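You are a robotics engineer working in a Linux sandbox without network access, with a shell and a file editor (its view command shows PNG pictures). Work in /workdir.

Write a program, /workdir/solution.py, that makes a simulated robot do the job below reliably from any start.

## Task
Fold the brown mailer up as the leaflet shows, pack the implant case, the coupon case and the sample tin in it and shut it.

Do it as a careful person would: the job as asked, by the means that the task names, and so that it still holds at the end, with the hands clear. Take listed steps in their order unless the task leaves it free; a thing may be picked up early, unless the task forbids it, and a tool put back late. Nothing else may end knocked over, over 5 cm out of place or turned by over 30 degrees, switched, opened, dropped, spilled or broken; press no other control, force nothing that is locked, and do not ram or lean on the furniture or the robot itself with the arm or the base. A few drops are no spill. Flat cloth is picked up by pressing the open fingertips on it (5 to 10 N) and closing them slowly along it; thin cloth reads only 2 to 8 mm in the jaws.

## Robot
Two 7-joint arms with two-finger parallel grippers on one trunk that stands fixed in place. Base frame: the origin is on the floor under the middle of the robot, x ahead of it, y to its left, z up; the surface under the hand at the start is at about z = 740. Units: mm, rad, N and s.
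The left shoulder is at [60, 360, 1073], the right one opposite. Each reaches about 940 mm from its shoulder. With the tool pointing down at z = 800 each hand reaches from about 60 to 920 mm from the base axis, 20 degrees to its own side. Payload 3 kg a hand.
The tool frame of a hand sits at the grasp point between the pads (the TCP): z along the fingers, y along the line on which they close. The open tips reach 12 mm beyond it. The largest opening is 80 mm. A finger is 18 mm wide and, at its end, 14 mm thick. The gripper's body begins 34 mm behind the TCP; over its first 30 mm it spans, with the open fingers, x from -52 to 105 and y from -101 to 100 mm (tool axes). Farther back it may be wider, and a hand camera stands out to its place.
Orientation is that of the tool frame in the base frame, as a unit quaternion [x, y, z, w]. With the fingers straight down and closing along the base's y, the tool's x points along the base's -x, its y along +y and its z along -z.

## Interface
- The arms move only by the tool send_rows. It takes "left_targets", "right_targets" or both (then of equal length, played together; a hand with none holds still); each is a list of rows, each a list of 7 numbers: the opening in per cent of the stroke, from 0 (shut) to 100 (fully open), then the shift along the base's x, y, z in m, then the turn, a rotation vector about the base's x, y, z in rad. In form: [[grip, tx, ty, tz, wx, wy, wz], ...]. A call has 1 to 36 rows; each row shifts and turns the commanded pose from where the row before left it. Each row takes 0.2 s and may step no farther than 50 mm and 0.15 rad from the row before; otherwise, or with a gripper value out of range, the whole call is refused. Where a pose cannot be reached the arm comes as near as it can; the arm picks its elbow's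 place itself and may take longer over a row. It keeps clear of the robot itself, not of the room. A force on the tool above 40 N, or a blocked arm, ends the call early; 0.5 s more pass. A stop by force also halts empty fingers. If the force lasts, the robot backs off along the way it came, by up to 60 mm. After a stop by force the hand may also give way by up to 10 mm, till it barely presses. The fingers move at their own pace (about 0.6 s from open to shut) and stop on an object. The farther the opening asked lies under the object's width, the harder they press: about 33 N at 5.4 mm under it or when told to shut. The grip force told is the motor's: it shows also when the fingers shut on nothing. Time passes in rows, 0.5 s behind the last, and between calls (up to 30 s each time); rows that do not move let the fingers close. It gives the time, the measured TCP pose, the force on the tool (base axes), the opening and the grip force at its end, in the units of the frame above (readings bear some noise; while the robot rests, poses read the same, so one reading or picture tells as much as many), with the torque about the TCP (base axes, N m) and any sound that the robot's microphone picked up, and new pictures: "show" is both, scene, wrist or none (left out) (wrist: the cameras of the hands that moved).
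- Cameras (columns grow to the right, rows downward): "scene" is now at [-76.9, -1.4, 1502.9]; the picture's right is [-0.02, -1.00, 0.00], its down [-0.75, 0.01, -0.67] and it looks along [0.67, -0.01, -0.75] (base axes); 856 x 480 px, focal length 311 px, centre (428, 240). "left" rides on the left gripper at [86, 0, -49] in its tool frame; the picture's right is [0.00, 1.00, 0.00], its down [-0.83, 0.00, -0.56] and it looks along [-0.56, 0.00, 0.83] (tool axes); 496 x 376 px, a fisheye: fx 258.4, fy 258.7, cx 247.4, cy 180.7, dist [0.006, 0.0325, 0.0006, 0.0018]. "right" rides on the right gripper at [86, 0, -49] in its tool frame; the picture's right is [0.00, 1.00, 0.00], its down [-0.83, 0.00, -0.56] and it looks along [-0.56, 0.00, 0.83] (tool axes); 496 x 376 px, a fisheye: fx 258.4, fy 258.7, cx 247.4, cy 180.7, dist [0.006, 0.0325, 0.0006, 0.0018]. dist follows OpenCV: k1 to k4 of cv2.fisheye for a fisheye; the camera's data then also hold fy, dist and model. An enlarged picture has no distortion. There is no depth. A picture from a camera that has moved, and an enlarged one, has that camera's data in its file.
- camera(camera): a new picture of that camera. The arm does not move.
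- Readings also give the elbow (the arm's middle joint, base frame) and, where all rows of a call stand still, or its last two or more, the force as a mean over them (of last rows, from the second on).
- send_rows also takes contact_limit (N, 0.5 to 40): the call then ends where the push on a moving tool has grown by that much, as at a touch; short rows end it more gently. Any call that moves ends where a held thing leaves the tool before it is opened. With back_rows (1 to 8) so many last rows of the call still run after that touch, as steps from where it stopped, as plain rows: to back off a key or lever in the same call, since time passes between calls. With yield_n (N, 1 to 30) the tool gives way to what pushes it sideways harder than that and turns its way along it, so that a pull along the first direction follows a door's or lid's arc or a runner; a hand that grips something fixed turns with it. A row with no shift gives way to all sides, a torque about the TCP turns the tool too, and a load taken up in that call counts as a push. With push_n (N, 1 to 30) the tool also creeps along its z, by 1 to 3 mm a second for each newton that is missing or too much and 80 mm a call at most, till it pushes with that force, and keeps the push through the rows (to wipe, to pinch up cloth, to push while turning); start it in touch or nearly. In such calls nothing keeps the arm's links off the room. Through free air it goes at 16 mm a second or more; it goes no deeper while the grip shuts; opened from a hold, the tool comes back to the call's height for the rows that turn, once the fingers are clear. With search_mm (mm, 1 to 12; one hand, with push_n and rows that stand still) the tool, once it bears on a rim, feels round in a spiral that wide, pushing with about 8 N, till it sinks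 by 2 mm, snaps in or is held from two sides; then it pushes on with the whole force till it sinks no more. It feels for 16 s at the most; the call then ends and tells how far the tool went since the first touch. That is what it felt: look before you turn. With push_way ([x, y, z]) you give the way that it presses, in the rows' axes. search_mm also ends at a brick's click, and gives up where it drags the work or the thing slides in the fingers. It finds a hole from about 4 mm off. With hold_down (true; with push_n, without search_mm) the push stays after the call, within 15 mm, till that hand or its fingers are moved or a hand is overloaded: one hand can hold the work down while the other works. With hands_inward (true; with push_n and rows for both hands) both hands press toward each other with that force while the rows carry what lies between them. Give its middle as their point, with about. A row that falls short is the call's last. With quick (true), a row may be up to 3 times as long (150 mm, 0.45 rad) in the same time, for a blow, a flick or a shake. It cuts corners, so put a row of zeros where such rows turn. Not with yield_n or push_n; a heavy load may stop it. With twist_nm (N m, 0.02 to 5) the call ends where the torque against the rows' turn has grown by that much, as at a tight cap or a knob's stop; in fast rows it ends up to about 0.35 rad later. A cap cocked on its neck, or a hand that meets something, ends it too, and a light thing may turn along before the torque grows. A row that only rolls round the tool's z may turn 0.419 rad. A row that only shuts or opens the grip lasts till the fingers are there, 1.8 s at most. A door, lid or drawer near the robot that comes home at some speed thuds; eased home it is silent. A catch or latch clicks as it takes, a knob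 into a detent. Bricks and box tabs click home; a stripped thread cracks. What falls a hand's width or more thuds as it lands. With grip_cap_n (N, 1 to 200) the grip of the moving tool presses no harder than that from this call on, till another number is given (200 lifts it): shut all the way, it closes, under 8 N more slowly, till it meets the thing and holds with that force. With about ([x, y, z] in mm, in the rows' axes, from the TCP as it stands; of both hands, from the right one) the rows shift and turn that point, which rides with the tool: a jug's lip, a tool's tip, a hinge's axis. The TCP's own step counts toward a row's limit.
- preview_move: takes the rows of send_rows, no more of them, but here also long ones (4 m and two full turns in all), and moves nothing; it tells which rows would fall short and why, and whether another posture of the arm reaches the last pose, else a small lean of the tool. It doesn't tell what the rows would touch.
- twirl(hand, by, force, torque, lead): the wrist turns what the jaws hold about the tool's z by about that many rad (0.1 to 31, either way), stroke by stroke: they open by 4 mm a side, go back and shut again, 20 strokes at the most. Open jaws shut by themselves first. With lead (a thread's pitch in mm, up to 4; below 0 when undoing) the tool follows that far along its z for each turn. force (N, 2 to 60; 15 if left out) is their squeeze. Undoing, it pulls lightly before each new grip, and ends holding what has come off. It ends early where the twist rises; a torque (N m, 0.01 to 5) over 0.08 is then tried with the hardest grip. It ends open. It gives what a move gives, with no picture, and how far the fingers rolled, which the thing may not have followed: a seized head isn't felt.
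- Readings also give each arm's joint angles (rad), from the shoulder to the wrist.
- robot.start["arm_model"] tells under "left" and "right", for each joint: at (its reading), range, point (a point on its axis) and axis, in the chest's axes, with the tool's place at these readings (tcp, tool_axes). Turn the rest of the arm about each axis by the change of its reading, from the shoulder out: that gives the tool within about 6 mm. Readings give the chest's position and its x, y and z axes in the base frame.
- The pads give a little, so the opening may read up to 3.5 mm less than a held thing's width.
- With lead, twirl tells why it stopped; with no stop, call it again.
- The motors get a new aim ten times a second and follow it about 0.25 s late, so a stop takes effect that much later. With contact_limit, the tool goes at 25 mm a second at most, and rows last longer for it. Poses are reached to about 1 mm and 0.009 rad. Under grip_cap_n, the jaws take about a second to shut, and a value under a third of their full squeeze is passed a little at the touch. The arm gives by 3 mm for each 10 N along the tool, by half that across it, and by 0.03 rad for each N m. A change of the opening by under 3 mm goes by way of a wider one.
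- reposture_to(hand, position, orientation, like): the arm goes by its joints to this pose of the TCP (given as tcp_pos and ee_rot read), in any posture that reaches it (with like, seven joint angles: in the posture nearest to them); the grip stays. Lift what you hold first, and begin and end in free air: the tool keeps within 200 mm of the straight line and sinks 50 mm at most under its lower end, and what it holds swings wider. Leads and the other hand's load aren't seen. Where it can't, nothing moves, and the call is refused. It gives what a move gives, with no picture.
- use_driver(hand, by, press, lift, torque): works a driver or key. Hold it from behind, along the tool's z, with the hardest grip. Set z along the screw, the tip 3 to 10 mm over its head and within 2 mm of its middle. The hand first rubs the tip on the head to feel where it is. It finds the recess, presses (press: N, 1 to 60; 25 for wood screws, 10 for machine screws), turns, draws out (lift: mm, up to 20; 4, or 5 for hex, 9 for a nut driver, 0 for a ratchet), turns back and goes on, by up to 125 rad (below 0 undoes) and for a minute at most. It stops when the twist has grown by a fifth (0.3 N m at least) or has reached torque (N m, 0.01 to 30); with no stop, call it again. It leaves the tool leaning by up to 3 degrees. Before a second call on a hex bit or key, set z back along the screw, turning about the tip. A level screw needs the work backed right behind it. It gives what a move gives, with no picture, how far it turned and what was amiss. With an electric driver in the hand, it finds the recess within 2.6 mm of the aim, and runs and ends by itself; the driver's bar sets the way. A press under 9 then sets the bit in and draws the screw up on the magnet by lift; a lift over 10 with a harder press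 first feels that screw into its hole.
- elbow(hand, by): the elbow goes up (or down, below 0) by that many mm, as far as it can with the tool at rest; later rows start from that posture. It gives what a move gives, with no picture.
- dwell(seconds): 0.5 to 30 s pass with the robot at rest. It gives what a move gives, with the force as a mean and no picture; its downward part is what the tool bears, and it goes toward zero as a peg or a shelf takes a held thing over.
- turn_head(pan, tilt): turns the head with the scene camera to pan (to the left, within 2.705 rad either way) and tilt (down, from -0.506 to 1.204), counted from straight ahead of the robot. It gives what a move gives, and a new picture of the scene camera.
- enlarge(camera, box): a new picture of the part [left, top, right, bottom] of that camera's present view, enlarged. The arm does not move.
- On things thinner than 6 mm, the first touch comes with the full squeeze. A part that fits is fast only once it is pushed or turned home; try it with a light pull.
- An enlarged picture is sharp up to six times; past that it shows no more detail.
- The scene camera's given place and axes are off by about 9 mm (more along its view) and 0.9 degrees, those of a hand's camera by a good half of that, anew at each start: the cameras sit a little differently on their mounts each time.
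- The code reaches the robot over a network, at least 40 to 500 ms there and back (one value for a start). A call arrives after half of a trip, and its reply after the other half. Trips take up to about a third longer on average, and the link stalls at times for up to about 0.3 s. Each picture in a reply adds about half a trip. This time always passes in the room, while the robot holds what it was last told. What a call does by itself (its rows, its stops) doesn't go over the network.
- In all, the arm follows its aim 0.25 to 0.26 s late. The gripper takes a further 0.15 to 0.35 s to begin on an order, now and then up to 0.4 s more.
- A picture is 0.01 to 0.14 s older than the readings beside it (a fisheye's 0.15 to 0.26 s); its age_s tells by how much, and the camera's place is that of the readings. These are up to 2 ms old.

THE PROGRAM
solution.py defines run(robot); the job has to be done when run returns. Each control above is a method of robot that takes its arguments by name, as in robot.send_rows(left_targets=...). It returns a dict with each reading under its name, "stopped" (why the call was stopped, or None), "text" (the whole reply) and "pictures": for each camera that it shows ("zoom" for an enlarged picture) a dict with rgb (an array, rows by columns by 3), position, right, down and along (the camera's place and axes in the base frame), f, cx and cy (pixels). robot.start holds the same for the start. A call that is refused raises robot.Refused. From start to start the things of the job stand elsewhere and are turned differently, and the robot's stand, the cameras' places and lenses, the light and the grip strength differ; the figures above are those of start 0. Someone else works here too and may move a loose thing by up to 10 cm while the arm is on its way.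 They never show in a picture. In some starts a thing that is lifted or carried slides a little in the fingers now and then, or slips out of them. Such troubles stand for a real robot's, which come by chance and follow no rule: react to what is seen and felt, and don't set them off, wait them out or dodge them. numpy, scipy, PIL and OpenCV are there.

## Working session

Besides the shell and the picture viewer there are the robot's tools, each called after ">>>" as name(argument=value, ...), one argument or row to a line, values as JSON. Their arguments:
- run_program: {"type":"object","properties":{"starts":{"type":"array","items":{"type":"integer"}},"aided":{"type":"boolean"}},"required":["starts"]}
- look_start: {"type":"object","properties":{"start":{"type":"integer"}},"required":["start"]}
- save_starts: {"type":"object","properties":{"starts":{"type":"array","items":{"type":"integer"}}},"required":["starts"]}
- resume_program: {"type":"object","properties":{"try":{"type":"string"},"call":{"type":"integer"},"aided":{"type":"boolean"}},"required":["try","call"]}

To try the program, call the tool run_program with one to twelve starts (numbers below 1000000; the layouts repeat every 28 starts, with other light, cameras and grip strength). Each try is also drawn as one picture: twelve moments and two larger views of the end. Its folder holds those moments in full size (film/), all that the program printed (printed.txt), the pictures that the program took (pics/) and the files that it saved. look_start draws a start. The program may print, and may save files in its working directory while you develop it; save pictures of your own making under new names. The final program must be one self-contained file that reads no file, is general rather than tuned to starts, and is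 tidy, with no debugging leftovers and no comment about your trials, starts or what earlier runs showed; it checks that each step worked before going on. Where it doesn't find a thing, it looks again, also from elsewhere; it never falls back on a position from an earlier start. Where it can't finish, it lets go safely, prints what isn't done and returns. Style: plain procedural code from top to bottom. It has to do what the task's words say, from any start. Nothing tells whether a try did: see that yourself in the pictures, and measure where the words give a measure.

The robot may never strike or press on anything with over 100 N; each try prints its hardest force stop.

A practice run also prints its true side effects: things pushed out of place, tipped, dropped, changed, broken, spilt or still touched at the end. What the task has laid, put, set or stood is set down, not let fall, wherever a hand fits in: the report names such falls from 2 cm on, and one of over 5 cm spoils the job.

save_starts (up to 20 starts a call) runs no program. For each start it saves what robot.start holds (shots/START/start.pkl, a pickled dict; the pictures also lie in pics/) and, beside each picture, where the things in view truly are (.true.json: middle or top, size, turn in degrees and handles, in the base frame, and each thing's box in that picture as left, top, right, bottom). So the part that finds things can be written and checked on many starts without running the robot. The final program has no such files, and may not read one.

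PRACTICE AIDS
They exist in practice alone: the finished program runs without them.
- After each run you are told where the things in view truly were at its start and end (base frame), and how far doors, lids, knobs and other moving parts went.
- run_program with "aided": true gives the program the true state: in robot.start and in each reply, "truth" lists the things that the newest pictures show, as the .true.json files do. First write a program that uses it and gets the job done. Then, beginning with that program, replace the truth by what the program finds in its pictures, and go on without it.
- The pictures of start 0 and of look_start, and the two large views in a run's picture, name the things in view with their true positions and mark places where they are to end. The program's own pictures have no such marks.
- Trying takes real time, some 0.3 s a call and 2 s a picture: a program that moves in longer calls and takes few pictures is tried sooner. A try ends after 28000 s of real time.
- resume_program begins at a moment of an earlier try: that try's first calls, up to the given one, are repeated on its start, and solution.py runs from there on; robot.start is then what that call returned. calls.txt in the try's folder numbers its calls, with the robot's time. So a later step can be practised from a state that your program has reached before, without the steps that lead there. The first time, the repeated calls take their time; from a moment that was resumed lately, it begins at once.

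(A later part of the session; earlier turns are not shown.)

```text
truly, at the end (base frame, mm): brown mailer middle [494.0, 8.0, 741.0], turned -97.0 degrees; brown mailer left wall top middle [504.0, 97.0, 810.0], turned to 91.0 degrees (shut 90.0, open 0.0); brown mailer right wall top middle [483.0, -82.0, 810.0], turned to 91.7 degrees (shut 90.0, open 0.0); brown mailer left front ear middle [476.0, 101.0, 774.0], turned to 89.5 degrees (shut 90.0, open 0.0); brown mailer left outer wall middle [505.0, 101.0, 776.0], turned to 89.6 degrees (shut 90.0, open 0.0); brown mailer left lid wing middle [509.0, 89.0, 786.0], turned to 89.1 degrees (shut 90.0, open 0.0); brown mailer left inner wall middle [504.0, 94.0, 777.0], turned to 88.4 degrees (shut 90.0, open 0.0); brown mailer right outer wall middle [482.0, -85.0, 776.0], turned to 89.6 degrees (shut 90.0, open 0.0); brown mailer right front ear middle [455.0, -78.0, 774.0], turned to 89.5 degrees (shut 90.0, open 0.0); brown mailer right inner wall middle [483.0, -78.0, 777.0], turned to 87.7 degrees (shut 90.0, open 0.0); brown mailer right lid wing middle [490.0, -68.0, 787.0], turned to 103.2 degrees (shut 90.0, open 0.0); brown mailer lid middle [499.0, 7.0, 811.0], turned to 92.0 degrees (shut 90.0, open 0.0); brown mailer tuck flap middle [447.0, 13.0, 781.0], turned to 87.5 degrees (shut 90.0, open 0.0); brown mailer front wall middle [443.0, 14.0, 776.0], turned to 91.1 degrees (shut 90.0, open 0.0)
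truly, parts that move: brown mailer left lid wing turns from 90 (shut) to 0 (open) degrees: 0 at the start, -1.8 to 109 on the way, 89.1 at the end; brown mailer left back ear turns from 90 (shut) to 0 (open) degrees: 0 at the start, -2.1 to 142.8 on the way, 89.4 at the end; brown mailer right inner wall turns from 90 (shut) to 0 (open) degrees: -0 at the start, -0 to 113.5 on the way, 87.7 at the end; brown mailer right wall top turns from 90 (shut) to 0 (open) degrees: -0 at the start, -0.5 to 92.7 on the way, 91.7 at the end; brown mailer tuck flap turns from 90 (shut) to 0 (open) degrees: -0 at the start, -0 to 112.2 on the way, 87.5 at the end; brown mailer lid turns from 90 (shut) to 0 (open) degrees: -0 at the start, -102.1 to 92 on the way, 92 at the end; brown mailer right outer wall turns from 90 (shut) to 0 (open) degrees: -0 at the start, -2.1 to 90.4 on the way, 89.6 at the end; brown mailer left inner wall turns from 90 (shut) to 0 (open) degrees: -0 at the start, -0 to 111.8 on the way, 88.4 at the end
The mailer is folded, packed and shut.

start 180: the program ran to its end; ended at 966 s after 451 calls; force stops 0; side effects: none; picture: runs/123_start180/film.png
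truly, at the start (base frame, mm): brown mailer middle [435.0, 159.0, 741.0], turned -117.0 degrees; implant case middle [548.0, 456.0, 749.0], turned -129.0 degrees; brown mailer inside top [438.0, 157.0, 743.0], turned -117.0 degrees; coupon case middle [470.0, -252.0, 748.0], turned 87.0 degrees; sample tin middle [374.0, -111.0, 749.0], turned 126.0 degrees; brown mailer left outer wall middle [493.0, 273.0, 741.0], turned to -0.0 degrees (shut 90.0, open 0.0); brown mailer left wall top middle [510.0, 307.0, 741.0], turned to -0.0 degrees (shut 90.0, open 0.0); brown mailer left front ear middle [410.0, 297.0, 741.0], turned to -0.0 degrees (shut 90.0, open 0.0); brown mailer left inner wall middle [526.0, 339.0, 741.0], turned to -0.0 degrees (shut 90.0, open 0.0); brown mailer left back ear middle [561.0, 221.0, 741.0], turned to 0.0 degrees (shut 90.0, open 0.0); brown mailer front wall middle [358.0, 197.0, 741.0], turned to 0.0 degrees (shut 90.0, open 0.0); brown mailer back wall middle [512.0, 120.0, 741.0], turned to -0.0 degrees (shut 90.0, open 0.0); brown mailer left lid wing middle [635.0, 178.0, 741.0], turned to 0.0 degrees (shut 90.0, open 0.0); brown mailer lid middle [587.0, 82.0, 741.0], turned to -0.0 degrees (shut 90.0, open 0.0); brown mailer right front ear middle [308.0, 96.0, 741.0], turned to -0.0 degrees (shut 90.0, open 0.0); brown mailer right outer wall middle [377.0, 44.0, 741.0], turned to -0.0 degrees (shut 90.0, open 0.0)
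truly, at the end (base frame, mm): brown mailer middle [486.0, 2.0, 741.0], turned -95.0 degrees; brown mailer left wall top middle [493.0, 92.0, 810.0], turned to 93.6 degrees (shut 90.0, open 0.0); brown mailer right wall top middle [479.0, -88.0, 810.0], turned to 94.4 degrees (shut 90.0, open 0.0); brown mailer left front ear middle [465.0, 94.0, 775.0], turned to 89.5 degrees (shut 90.0, open 0.0); brown mailer left outer wall middle [494.0, 95.0, 776.0], turned to 89.6 degrees (shut 90.0, open 0.0); brown mailer right outer wall middle [478.0, -91.0, 776.0], turned to 89.6 degrees (shut 90.0, open 0.0); brown mailer left lid wing middle [494.0, 84.0, 786.0], turned to 89.1 degrees (shut 90.0, open 0.0); brown mailer right front ear middle [450.0, -86.0, 775.0], turned to 89.5 degrees (shut 90.0, open 0.0); brown mailer left inner wall middle [493.0, 88.0, 776.0], turned to 85.8 degrees (shut 90.0, open 0.0); brown mailer right inner wall middle [479.0, -84.0, 776.0], turned to 85.0 degrees (shut 90.0, open 0.0); brown mailer right lid wing middle [481.0, -74.0, 787.0], turned to 103.2 degrees (shut 90.0, open 0.0); brown mailer lid middle [487.0, 2.0, 812.0], turned to 88.4 degrees (shut 90.0, open 0.0)
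truly, parts that move: brown mailer left outer wall turns from 90 (shut) to 0 (open) degrees: -0 at the start, -1.6 to 90.3 on the way, 89.6 at the end; brown mailer left wall top turns from 90 (shut) to 0 (open) degrees: -0 at the start, -0.5 to 99 on the way, 93.6 at the end; brown mailer left front ear turns from 90 (shut) to 0 (open) degrees: -0 at the start, -30.2 to 172 on the way, 89.5 at the end; brown mailer left inner wall turns from 90 (shut) to 0 (open) degrees: -0 at the start, -0 to 110.2 on the way, 85.8 at the end; brown mailer left back ear turns from 90 (shut) to 0 (open) degrees: 0 at the start, -2.7 to 143 on the way, 89.5 at the end; brown mailer front wall turns from 90 (shut) to 0 (open) degrees: 0 at the start, -4.9 to 149.8 on the way, 90 at the end; brown mailer back wall turns from 90 (shut) to 0 (open) degrees: -0 at the start, -1.8 to 137.8 on the way, 90.3 at the end; brown mailer left lid wing turns from 90 (shut) to 0 (open) degrees: 0 at the start, -1.3 to 109.2 on the way, 89.1 at the end
The mailer is folded, packed and shut.

start 181: the program ran to its end; ended at 977 s after 417 calls; force stops 1, the hardest at 40 N; side effects: none; picture: runs/123_start181/film.png
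truly, at the start (base frame, mm): brown mailer middle [507.0, 42.0, 741.0], turned -115.0 degrees; implant case middle [521.0, 401.0, 749.0], turned -108.0 degrees; brown mailer inside top [511.0, 41.0, 743.0], turned -115.0 degrees; coupon case middle [467.0, -265.0, 748.0], turned -75.0 degrees; sample tin middle [633.0, -331.0, 749.0], turned -96.0 degrees; brown mailer right lid wing middle [616.0, -126.0, 741.0], turned to 0.0 degrees (shut 90.0, open 0.0); brown mailer right back ear middle [536.0, -95.0, 741.0], turned to 0.0 degrees (shut 90.0, open 0.0); brown mailer left inner wall middle [592.0, 226.0, 741.0], turned to -0.0 degrees (shut 90.0, open 0.0); brown mailer left wall top middle [577.0, 193.0, 741.0], turned to -0.0 degrees (shut 90.0, open 0.0); brown mailer tuck flap middle [735.0, -63.0, 741.0], turned to -0.0 degrees (shut 90.0, open 0.0); brown mailer lid middle [662.0, -29.0, 741.0], turned to -0.0 degrees (shut 90.0, open 0.0); brown mailer left outer wall middle [561.0, 158.0, 741.0], turned to -0.0 degrees (shut 90.0, open 0.0); brown mailer right inner wall middle [422.0, -142.0, 741.0], turned to -0.0 degrees (shut 90.0, open 0.0); brown mailer right wall top middle [437.0, -108.0, 741.0], turned to -0.0 degrees (shut 90.0, open 0.0); brown mailer left front ear middle [478.0, 180.0, 741.0], turned to -0.0 degrees (shut 90.0, open 0.0); brown mailer right outer wall middle [453.0, -74.0, 741.0], turned to -0.0 degrees (shut 90.0, open 0.0)
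truly, at the end (base frame, mm): brown mailer middle [500.0, 7.0, 741.0], turned -93.0 degrees; brown mailer left wall top middle [506.0, 97.0, 810.0], turned to 93.5 degrees (shut 90.0, open 0.0); brown mailer right wall top middle [495.0, -83.0, 810.0], turned to 94.5 degrees (shut 90.0, open 0.0); brown mailer left front ear middle [477.0, 99.0, 774.0], turned to 89.5 degrees (shut 90.0, open 0.0); brown mailer left outer wall middle [506.0, 100.0, 776.0], turned to 89.6 degrees (shut 90.0, open 0.0); brown mailer left lid wing middle [507.0, 89.0, 786.0], turned to 89.1 degrees (shut 90.0, open 0.0); brown mailer left inner wall middle [506.0, 93.0, 776.0], turned to 85.9 degrees (shut 90.0, open 0.0); brown mailer right outer wall middle [495.0, -86.0, 776.0], turned to 89.6 degrees (shut 90.0, open 0.0); brown mailer right front ear middle [466.0, -81.0, 774.0], turned to 89.5 degrees (shut 90.0, open 0.0); brown mailer right inner wall middle [495.0, -79.0, 776.0], turned to 84.9 degrees (shut 90.0, open 0.0); brown mailer right lid wing middle [497.0, -69.0, 787.0], turned to 103.2 degrees (shut 90.0, open 0.0); brown mailer lid middle [502.0, 7.0, 812.0], turned to 88.6 degrees (shut 90.0, open 0.0); brown mailer tuck flap middle [452.0, 10.0, 782.0], turned to 91.0 degrees (shut 90.0, open 0.0); brown mailer front wall middle [449.0, 10.0, 776.0], turned to 90.4 degrees (shut 90.0, open 0.0)
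truly, parts that move: brown mailer right lid wing turns from 90 (shut) to 0 (open) degrees: 0 at the start, -0.3 to 172 on the way, 103.2 at the end; brown mailer right back ear turns from 90 (shut) to 0 (open) degrees: 0 at the start, -3.6 to 143 on the way, 89.5 at the end; brown mailer left inner wall turns from 90 (shut) to 0 (open) degrees: -0 at the start, -0 to 109.5 on the way, 85.9 at the end; brown mailer left wall top turns from 90 (shut) to 0 (open) degrees: -0 at the start, -0.5 to 98.5 on the way, 93.5 at the end; brown mailer tuck flap turns from 90 (shut) to 0 (open) degrees: -0 at the start, -0 to 110 on the way, 91 at the end; brown mailer lid turns from 90 (shut) to 0 (open) degrees: -0 at the start, -102.2 to 88.6 on the way, 88.6 at the end; brown mailer left outer wall turns from 90 (shut) to 0 (open) degrees: -0 at the start, -1.3 to 90.4 on the way, 89.6 at the end; brown mailer right inner wall turns from 90 (shut) to 0 (open) degrees: -0 at the start, -0 to 112.6 on the way, 84.9 at the end
The mailer is folded, packed and shut.

start 184: the program ran to its end; ended at 917 s after 417 calls; force stops 0; side effects: none; picture: runs/123_start184/film.png
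truly, at the start (base frame, mm): brown mailer middle [534.0, -100.0, 741.0], turned 34.0 degrees; implant case middle [395.0, 359.0, 749.0], turned 67.0 degrees; brown mailer inside top [532.0, -96.0, 743.0], turned 34.0 degrees; coupon case middle [483.0, -375.0, 748.0], turned 116.0 degrees; sample tin middle [569.0, -398.0, 749.0], turned -66.0 degrees; brown mailer left front ear middle [488.0, -233.0, 741.0], turned to -0.0 degrees (shut 90.0, open 0.0); brown mailer right lid wing middle [527.0, 101.0, 741.0], turned to 0.0 degrees (shut 90.0, open 0.0); brown mailer left wall top middle [397.0, -193.0, 741.0], turned to -0.0 degrees (shut 90.0, open 0.0); brown mailer left outer wall middle [428.0, -172.0, 741.0], turned to -0.0 degrees (shut 90.0, open 0.0); brown mailer right back ear middle [580.0, 33.0, 741.0], turned to 0.0 degrees (shut 90.0, open 0.0); brown mailer left inner wall middle [366.0, -214.0, 741.0], turned to -0.0 degrees (shut 90.0, open 0.0); brown mailer front wall middle [582.0, -171.0, 741.0], turned to 0.0 degrees (shut 90.0, open 0.0); brown mailer lid middle [438.0, 41.0, 741.0], turned to -0.0 degrees (shut 90.0, open 0.0); brown mailer tuck flap middle [393.0, 108.0, 741.0], turned to -0.0 degrees (shut 90.0, open 0.0); brown mailer back wall middle [486.0, -29.0, 741.0], turned to -0.0 degrees (shut 90.0, open 0.0); brown mailer right outer wall middle [640.0, -28.0, 741.0], turned to -0.0 degrees (shut 90.0, open 0.0)
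truly, at the end (base frame, mm): brown mailer middle [486.0, 9.0, 741.0], turned -93.0 degrees; brown mailer left wall top middle [490.0, 99.0, 810.0], turned to 93.8 degrees (shut 90.0, open 0.0); brown mailer right wall top middle [482.0, -81.0, 810.0], turned to 94.6 degrees (shut 90.0, open 0.0); brown mailer left front ear middle [462.0, 101.0, 774.0], turned to 89.5 degrees (shut 90.0, open 0.0); brown mailer left outer wall middle [490.0, 103.0, 776.0], turned to 89.6 degrees (shut 90.0, open 0.0); brown mailer left lid wing middle [492.0, 92.0, 786.0], turned to 89.1 degrees (shut 90.0, open 0.0); brown mailer left inner wall middle [490.0, 96.0, 776.0], turned to 85.6 degrees (shut 90.0, open 0.0); brown mailer right outer wall middle [481.0, -84.0, 776.0], turned to 89.6 degrees (shut 90.0, open 0.0); brown mailer right front ear middle [453.0, -79.0, 774.0], turned to 89.5 degrees (shut 90.0, open 0.0); brown mailer right inner wall middle [482.0, -77.0, 776.0], turned to 84.8 degrees (shut 90.0, open 0.0); brown mailer right lid wing middle [485.0, -67.0, 787.0], turned to 103.2 degrees (shut 90.0, open 0.0); brown mailer lid middle [488.0, 9.0, 812.0], turned to 89.4 degrees (shut 90.0, open 0.0); brown mailer tuck flap middle [438.0, 12.0, 782.0], turned to 90.3 degrees (shut 90.0, open 0.0); brown mailer front wall middle [435.0, 12.0, 776.0], turned to 90.8 degrees (shut 90.0, open 0.0)
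truly, parts that move: brown mailer left front ear turns from 90 (shut) to 0 (open) degrees: -0 at the start, -29.3 to 172 on the way, 89.5 at the end; brown mailer right lid wing turns from 90 (shut) to 0 (open) degrees: 0 at the start, -0.4 to 172 on the way, 103.2 at the end; brown mailer left wall top turns from 90 (shut) to 0 (open) degrees: -0 at the start, -0.5 to 98.4 on the way, 93.8 at the end; brown mailer left outer wall turns from 90 (shut) to 0 (open) degrees: -0 at the start, -1 to 90.3 on the way, 89.6 at the end; brown mailer right back ear turns from 90 (shut) to 0 (open) degrees: 0 at the start, -3.6 to 141.3 on the way, 89.4 at the end; brown mailer left inner wall turns from 90 (shut) to 0 (open) degrees: -0 at the start, -0 to 110.7 on the way, 85.6 at the end; brown mailer front wall turns from 90 (shut) to 0 (open) degrees: 0 at the start, -5 to 149.5 on the way, 90.8 at the end; brown mailer lid turns from 90 (shut) to 0 (open) degrees: -0 at the start, -102.4 to 89.4 on the way, 89.4 at the end
The mailer is folded, packed and shut.
```

```bash
cd /workdir && cmp solution.py runs/123_start184/solution.py && cmp solution.py runs/122_start24/solution.py && echo "same file as tried"; grep -n "open(\|pickle\|truth\|import " solution.py; cat runs/12[23]_start*/printed.txt | cut -c1-110 | sort | uniq -c; python3 - <<'E'
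from PIL import Image, ImageDraw
import glob
starts=[170,171,173,174,175,176,177,178,179,180,181,184]
W,H=330,250
sheet=Image.new('RGB',(W*6,H*4))
for i,s in enumerate(starts):
    fs=sorted(glob.glob(f'runs/123_start{s}/pics/*.png'))
    hands=[f for f in fs if f.endswith(('left.png','right.png'))]
    zooms=[f for f in fs if 'zoom' in f]
    a=Image.open(hands[-2]).resize((W,H)); z=Image.open(zooms[-1]); w,h=z.size
    b=z.crop((w//2-int(h*W/H/2),0,w//2+int(h*W/H/2),h)).resize((W,H))
    x,y=(i%3)*2*W,(i//3)*H
    sheet.paste(a,(x,y)); sheet.paste(b,(x+W,y)); ImageDraw.Draw(sheet).text((x+4,y+4),str(s),fill=(255,0,0))
sheet.save('pics/final12b.png')
E
```

```text
same file as tried
7:import re
9:import cv2
10:import numpy as np
11:from scipy.optimize import least_squares
12:from scipy.spatial.transform import Rotation as Rot
     24 The mailer is folded, packed and shut.
      2 Trying to pack the implant case: a move was stopped (stopped in row 10 (left hand): the held thing left the to
      1 Trying to pack the implant case: a move was stopped (stopped in row 15 (left hand): the held thing left the to
      1 Trying to pack the sample tin: a move was stopped (stopped in row 9 (right hand): the held thing left the tool
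      1 Trying to slide the blank to the table's edge: a move was stopped (stopped in row 4 (right hand): the held thi
```

View /workdir/pics/final12b.png

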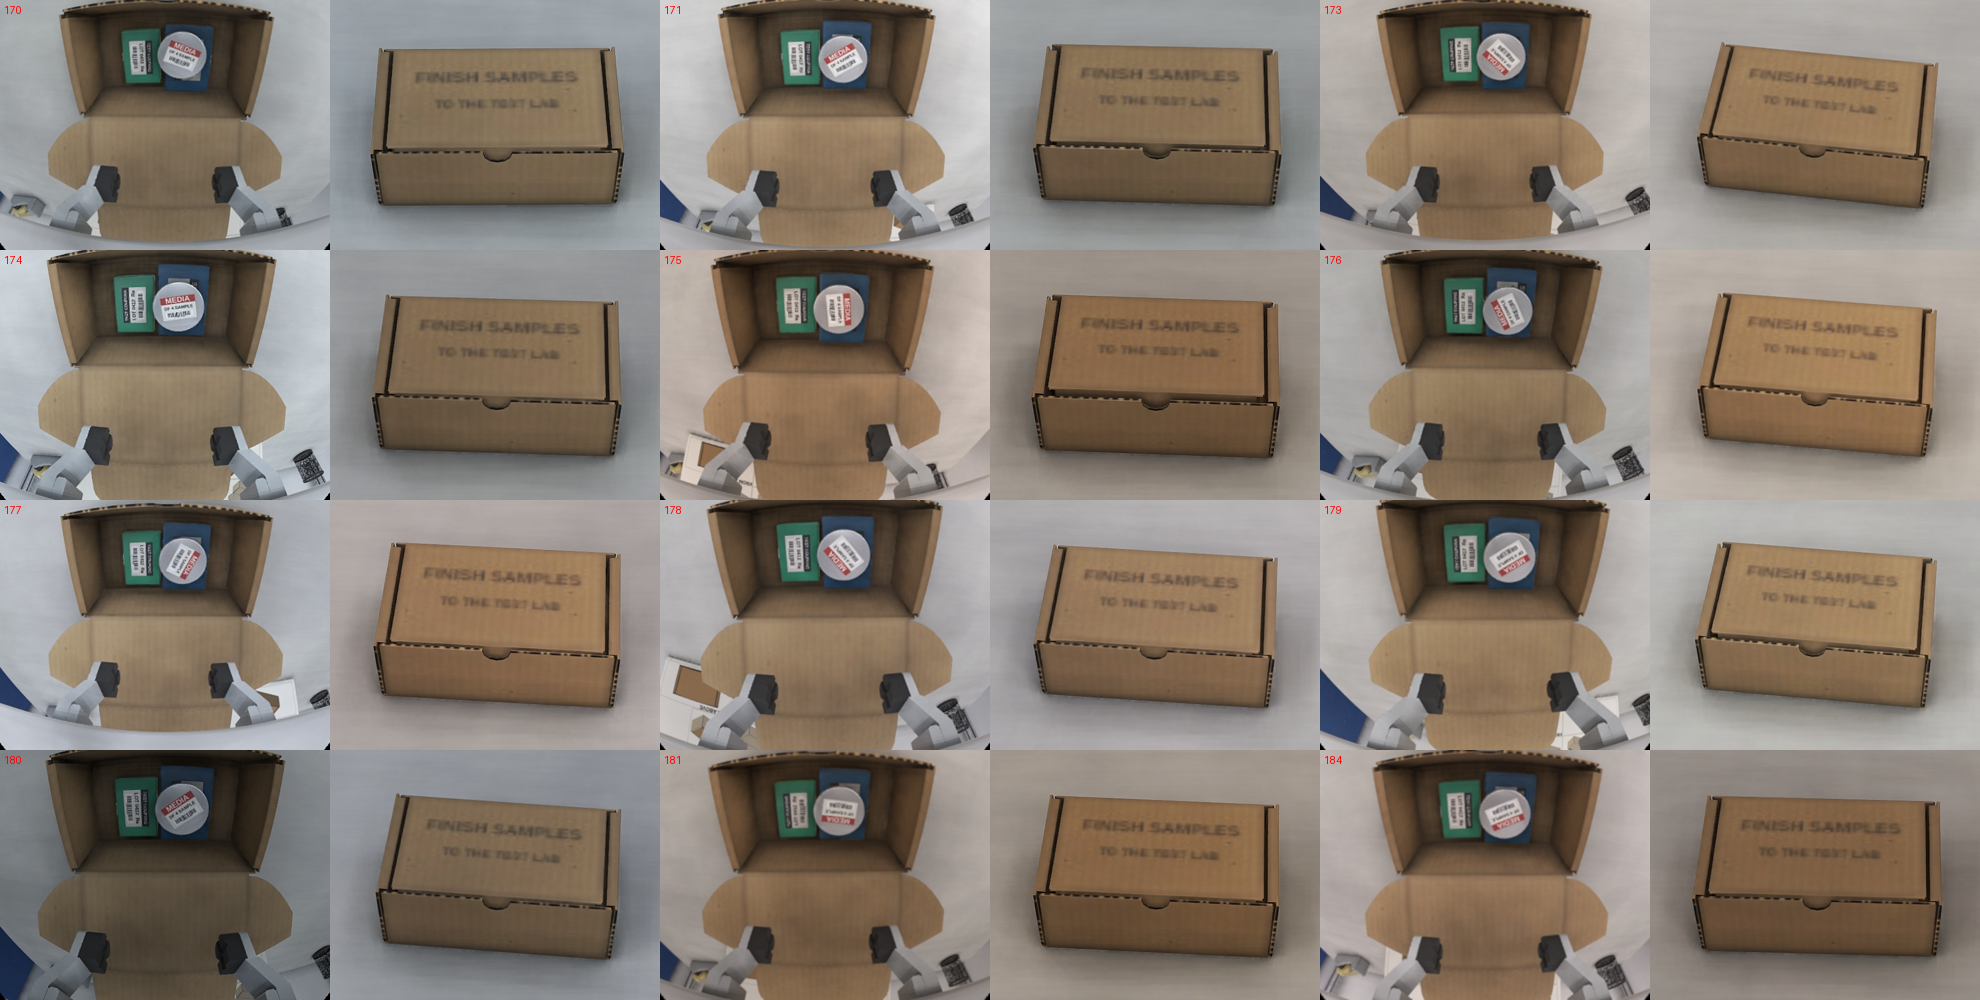

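```bash
cd /workdir && cmp solution.py dev/final_122.py && echo identical && python3 -m py_compile solution.py && echo compiles && wc -l solution.py && grep -nE "open\(|pickle|np\.load|imread|imwrite|\"truth\"|'truth'" solution.py | head
```

```text
identical
compiles
1744 solution.py
```

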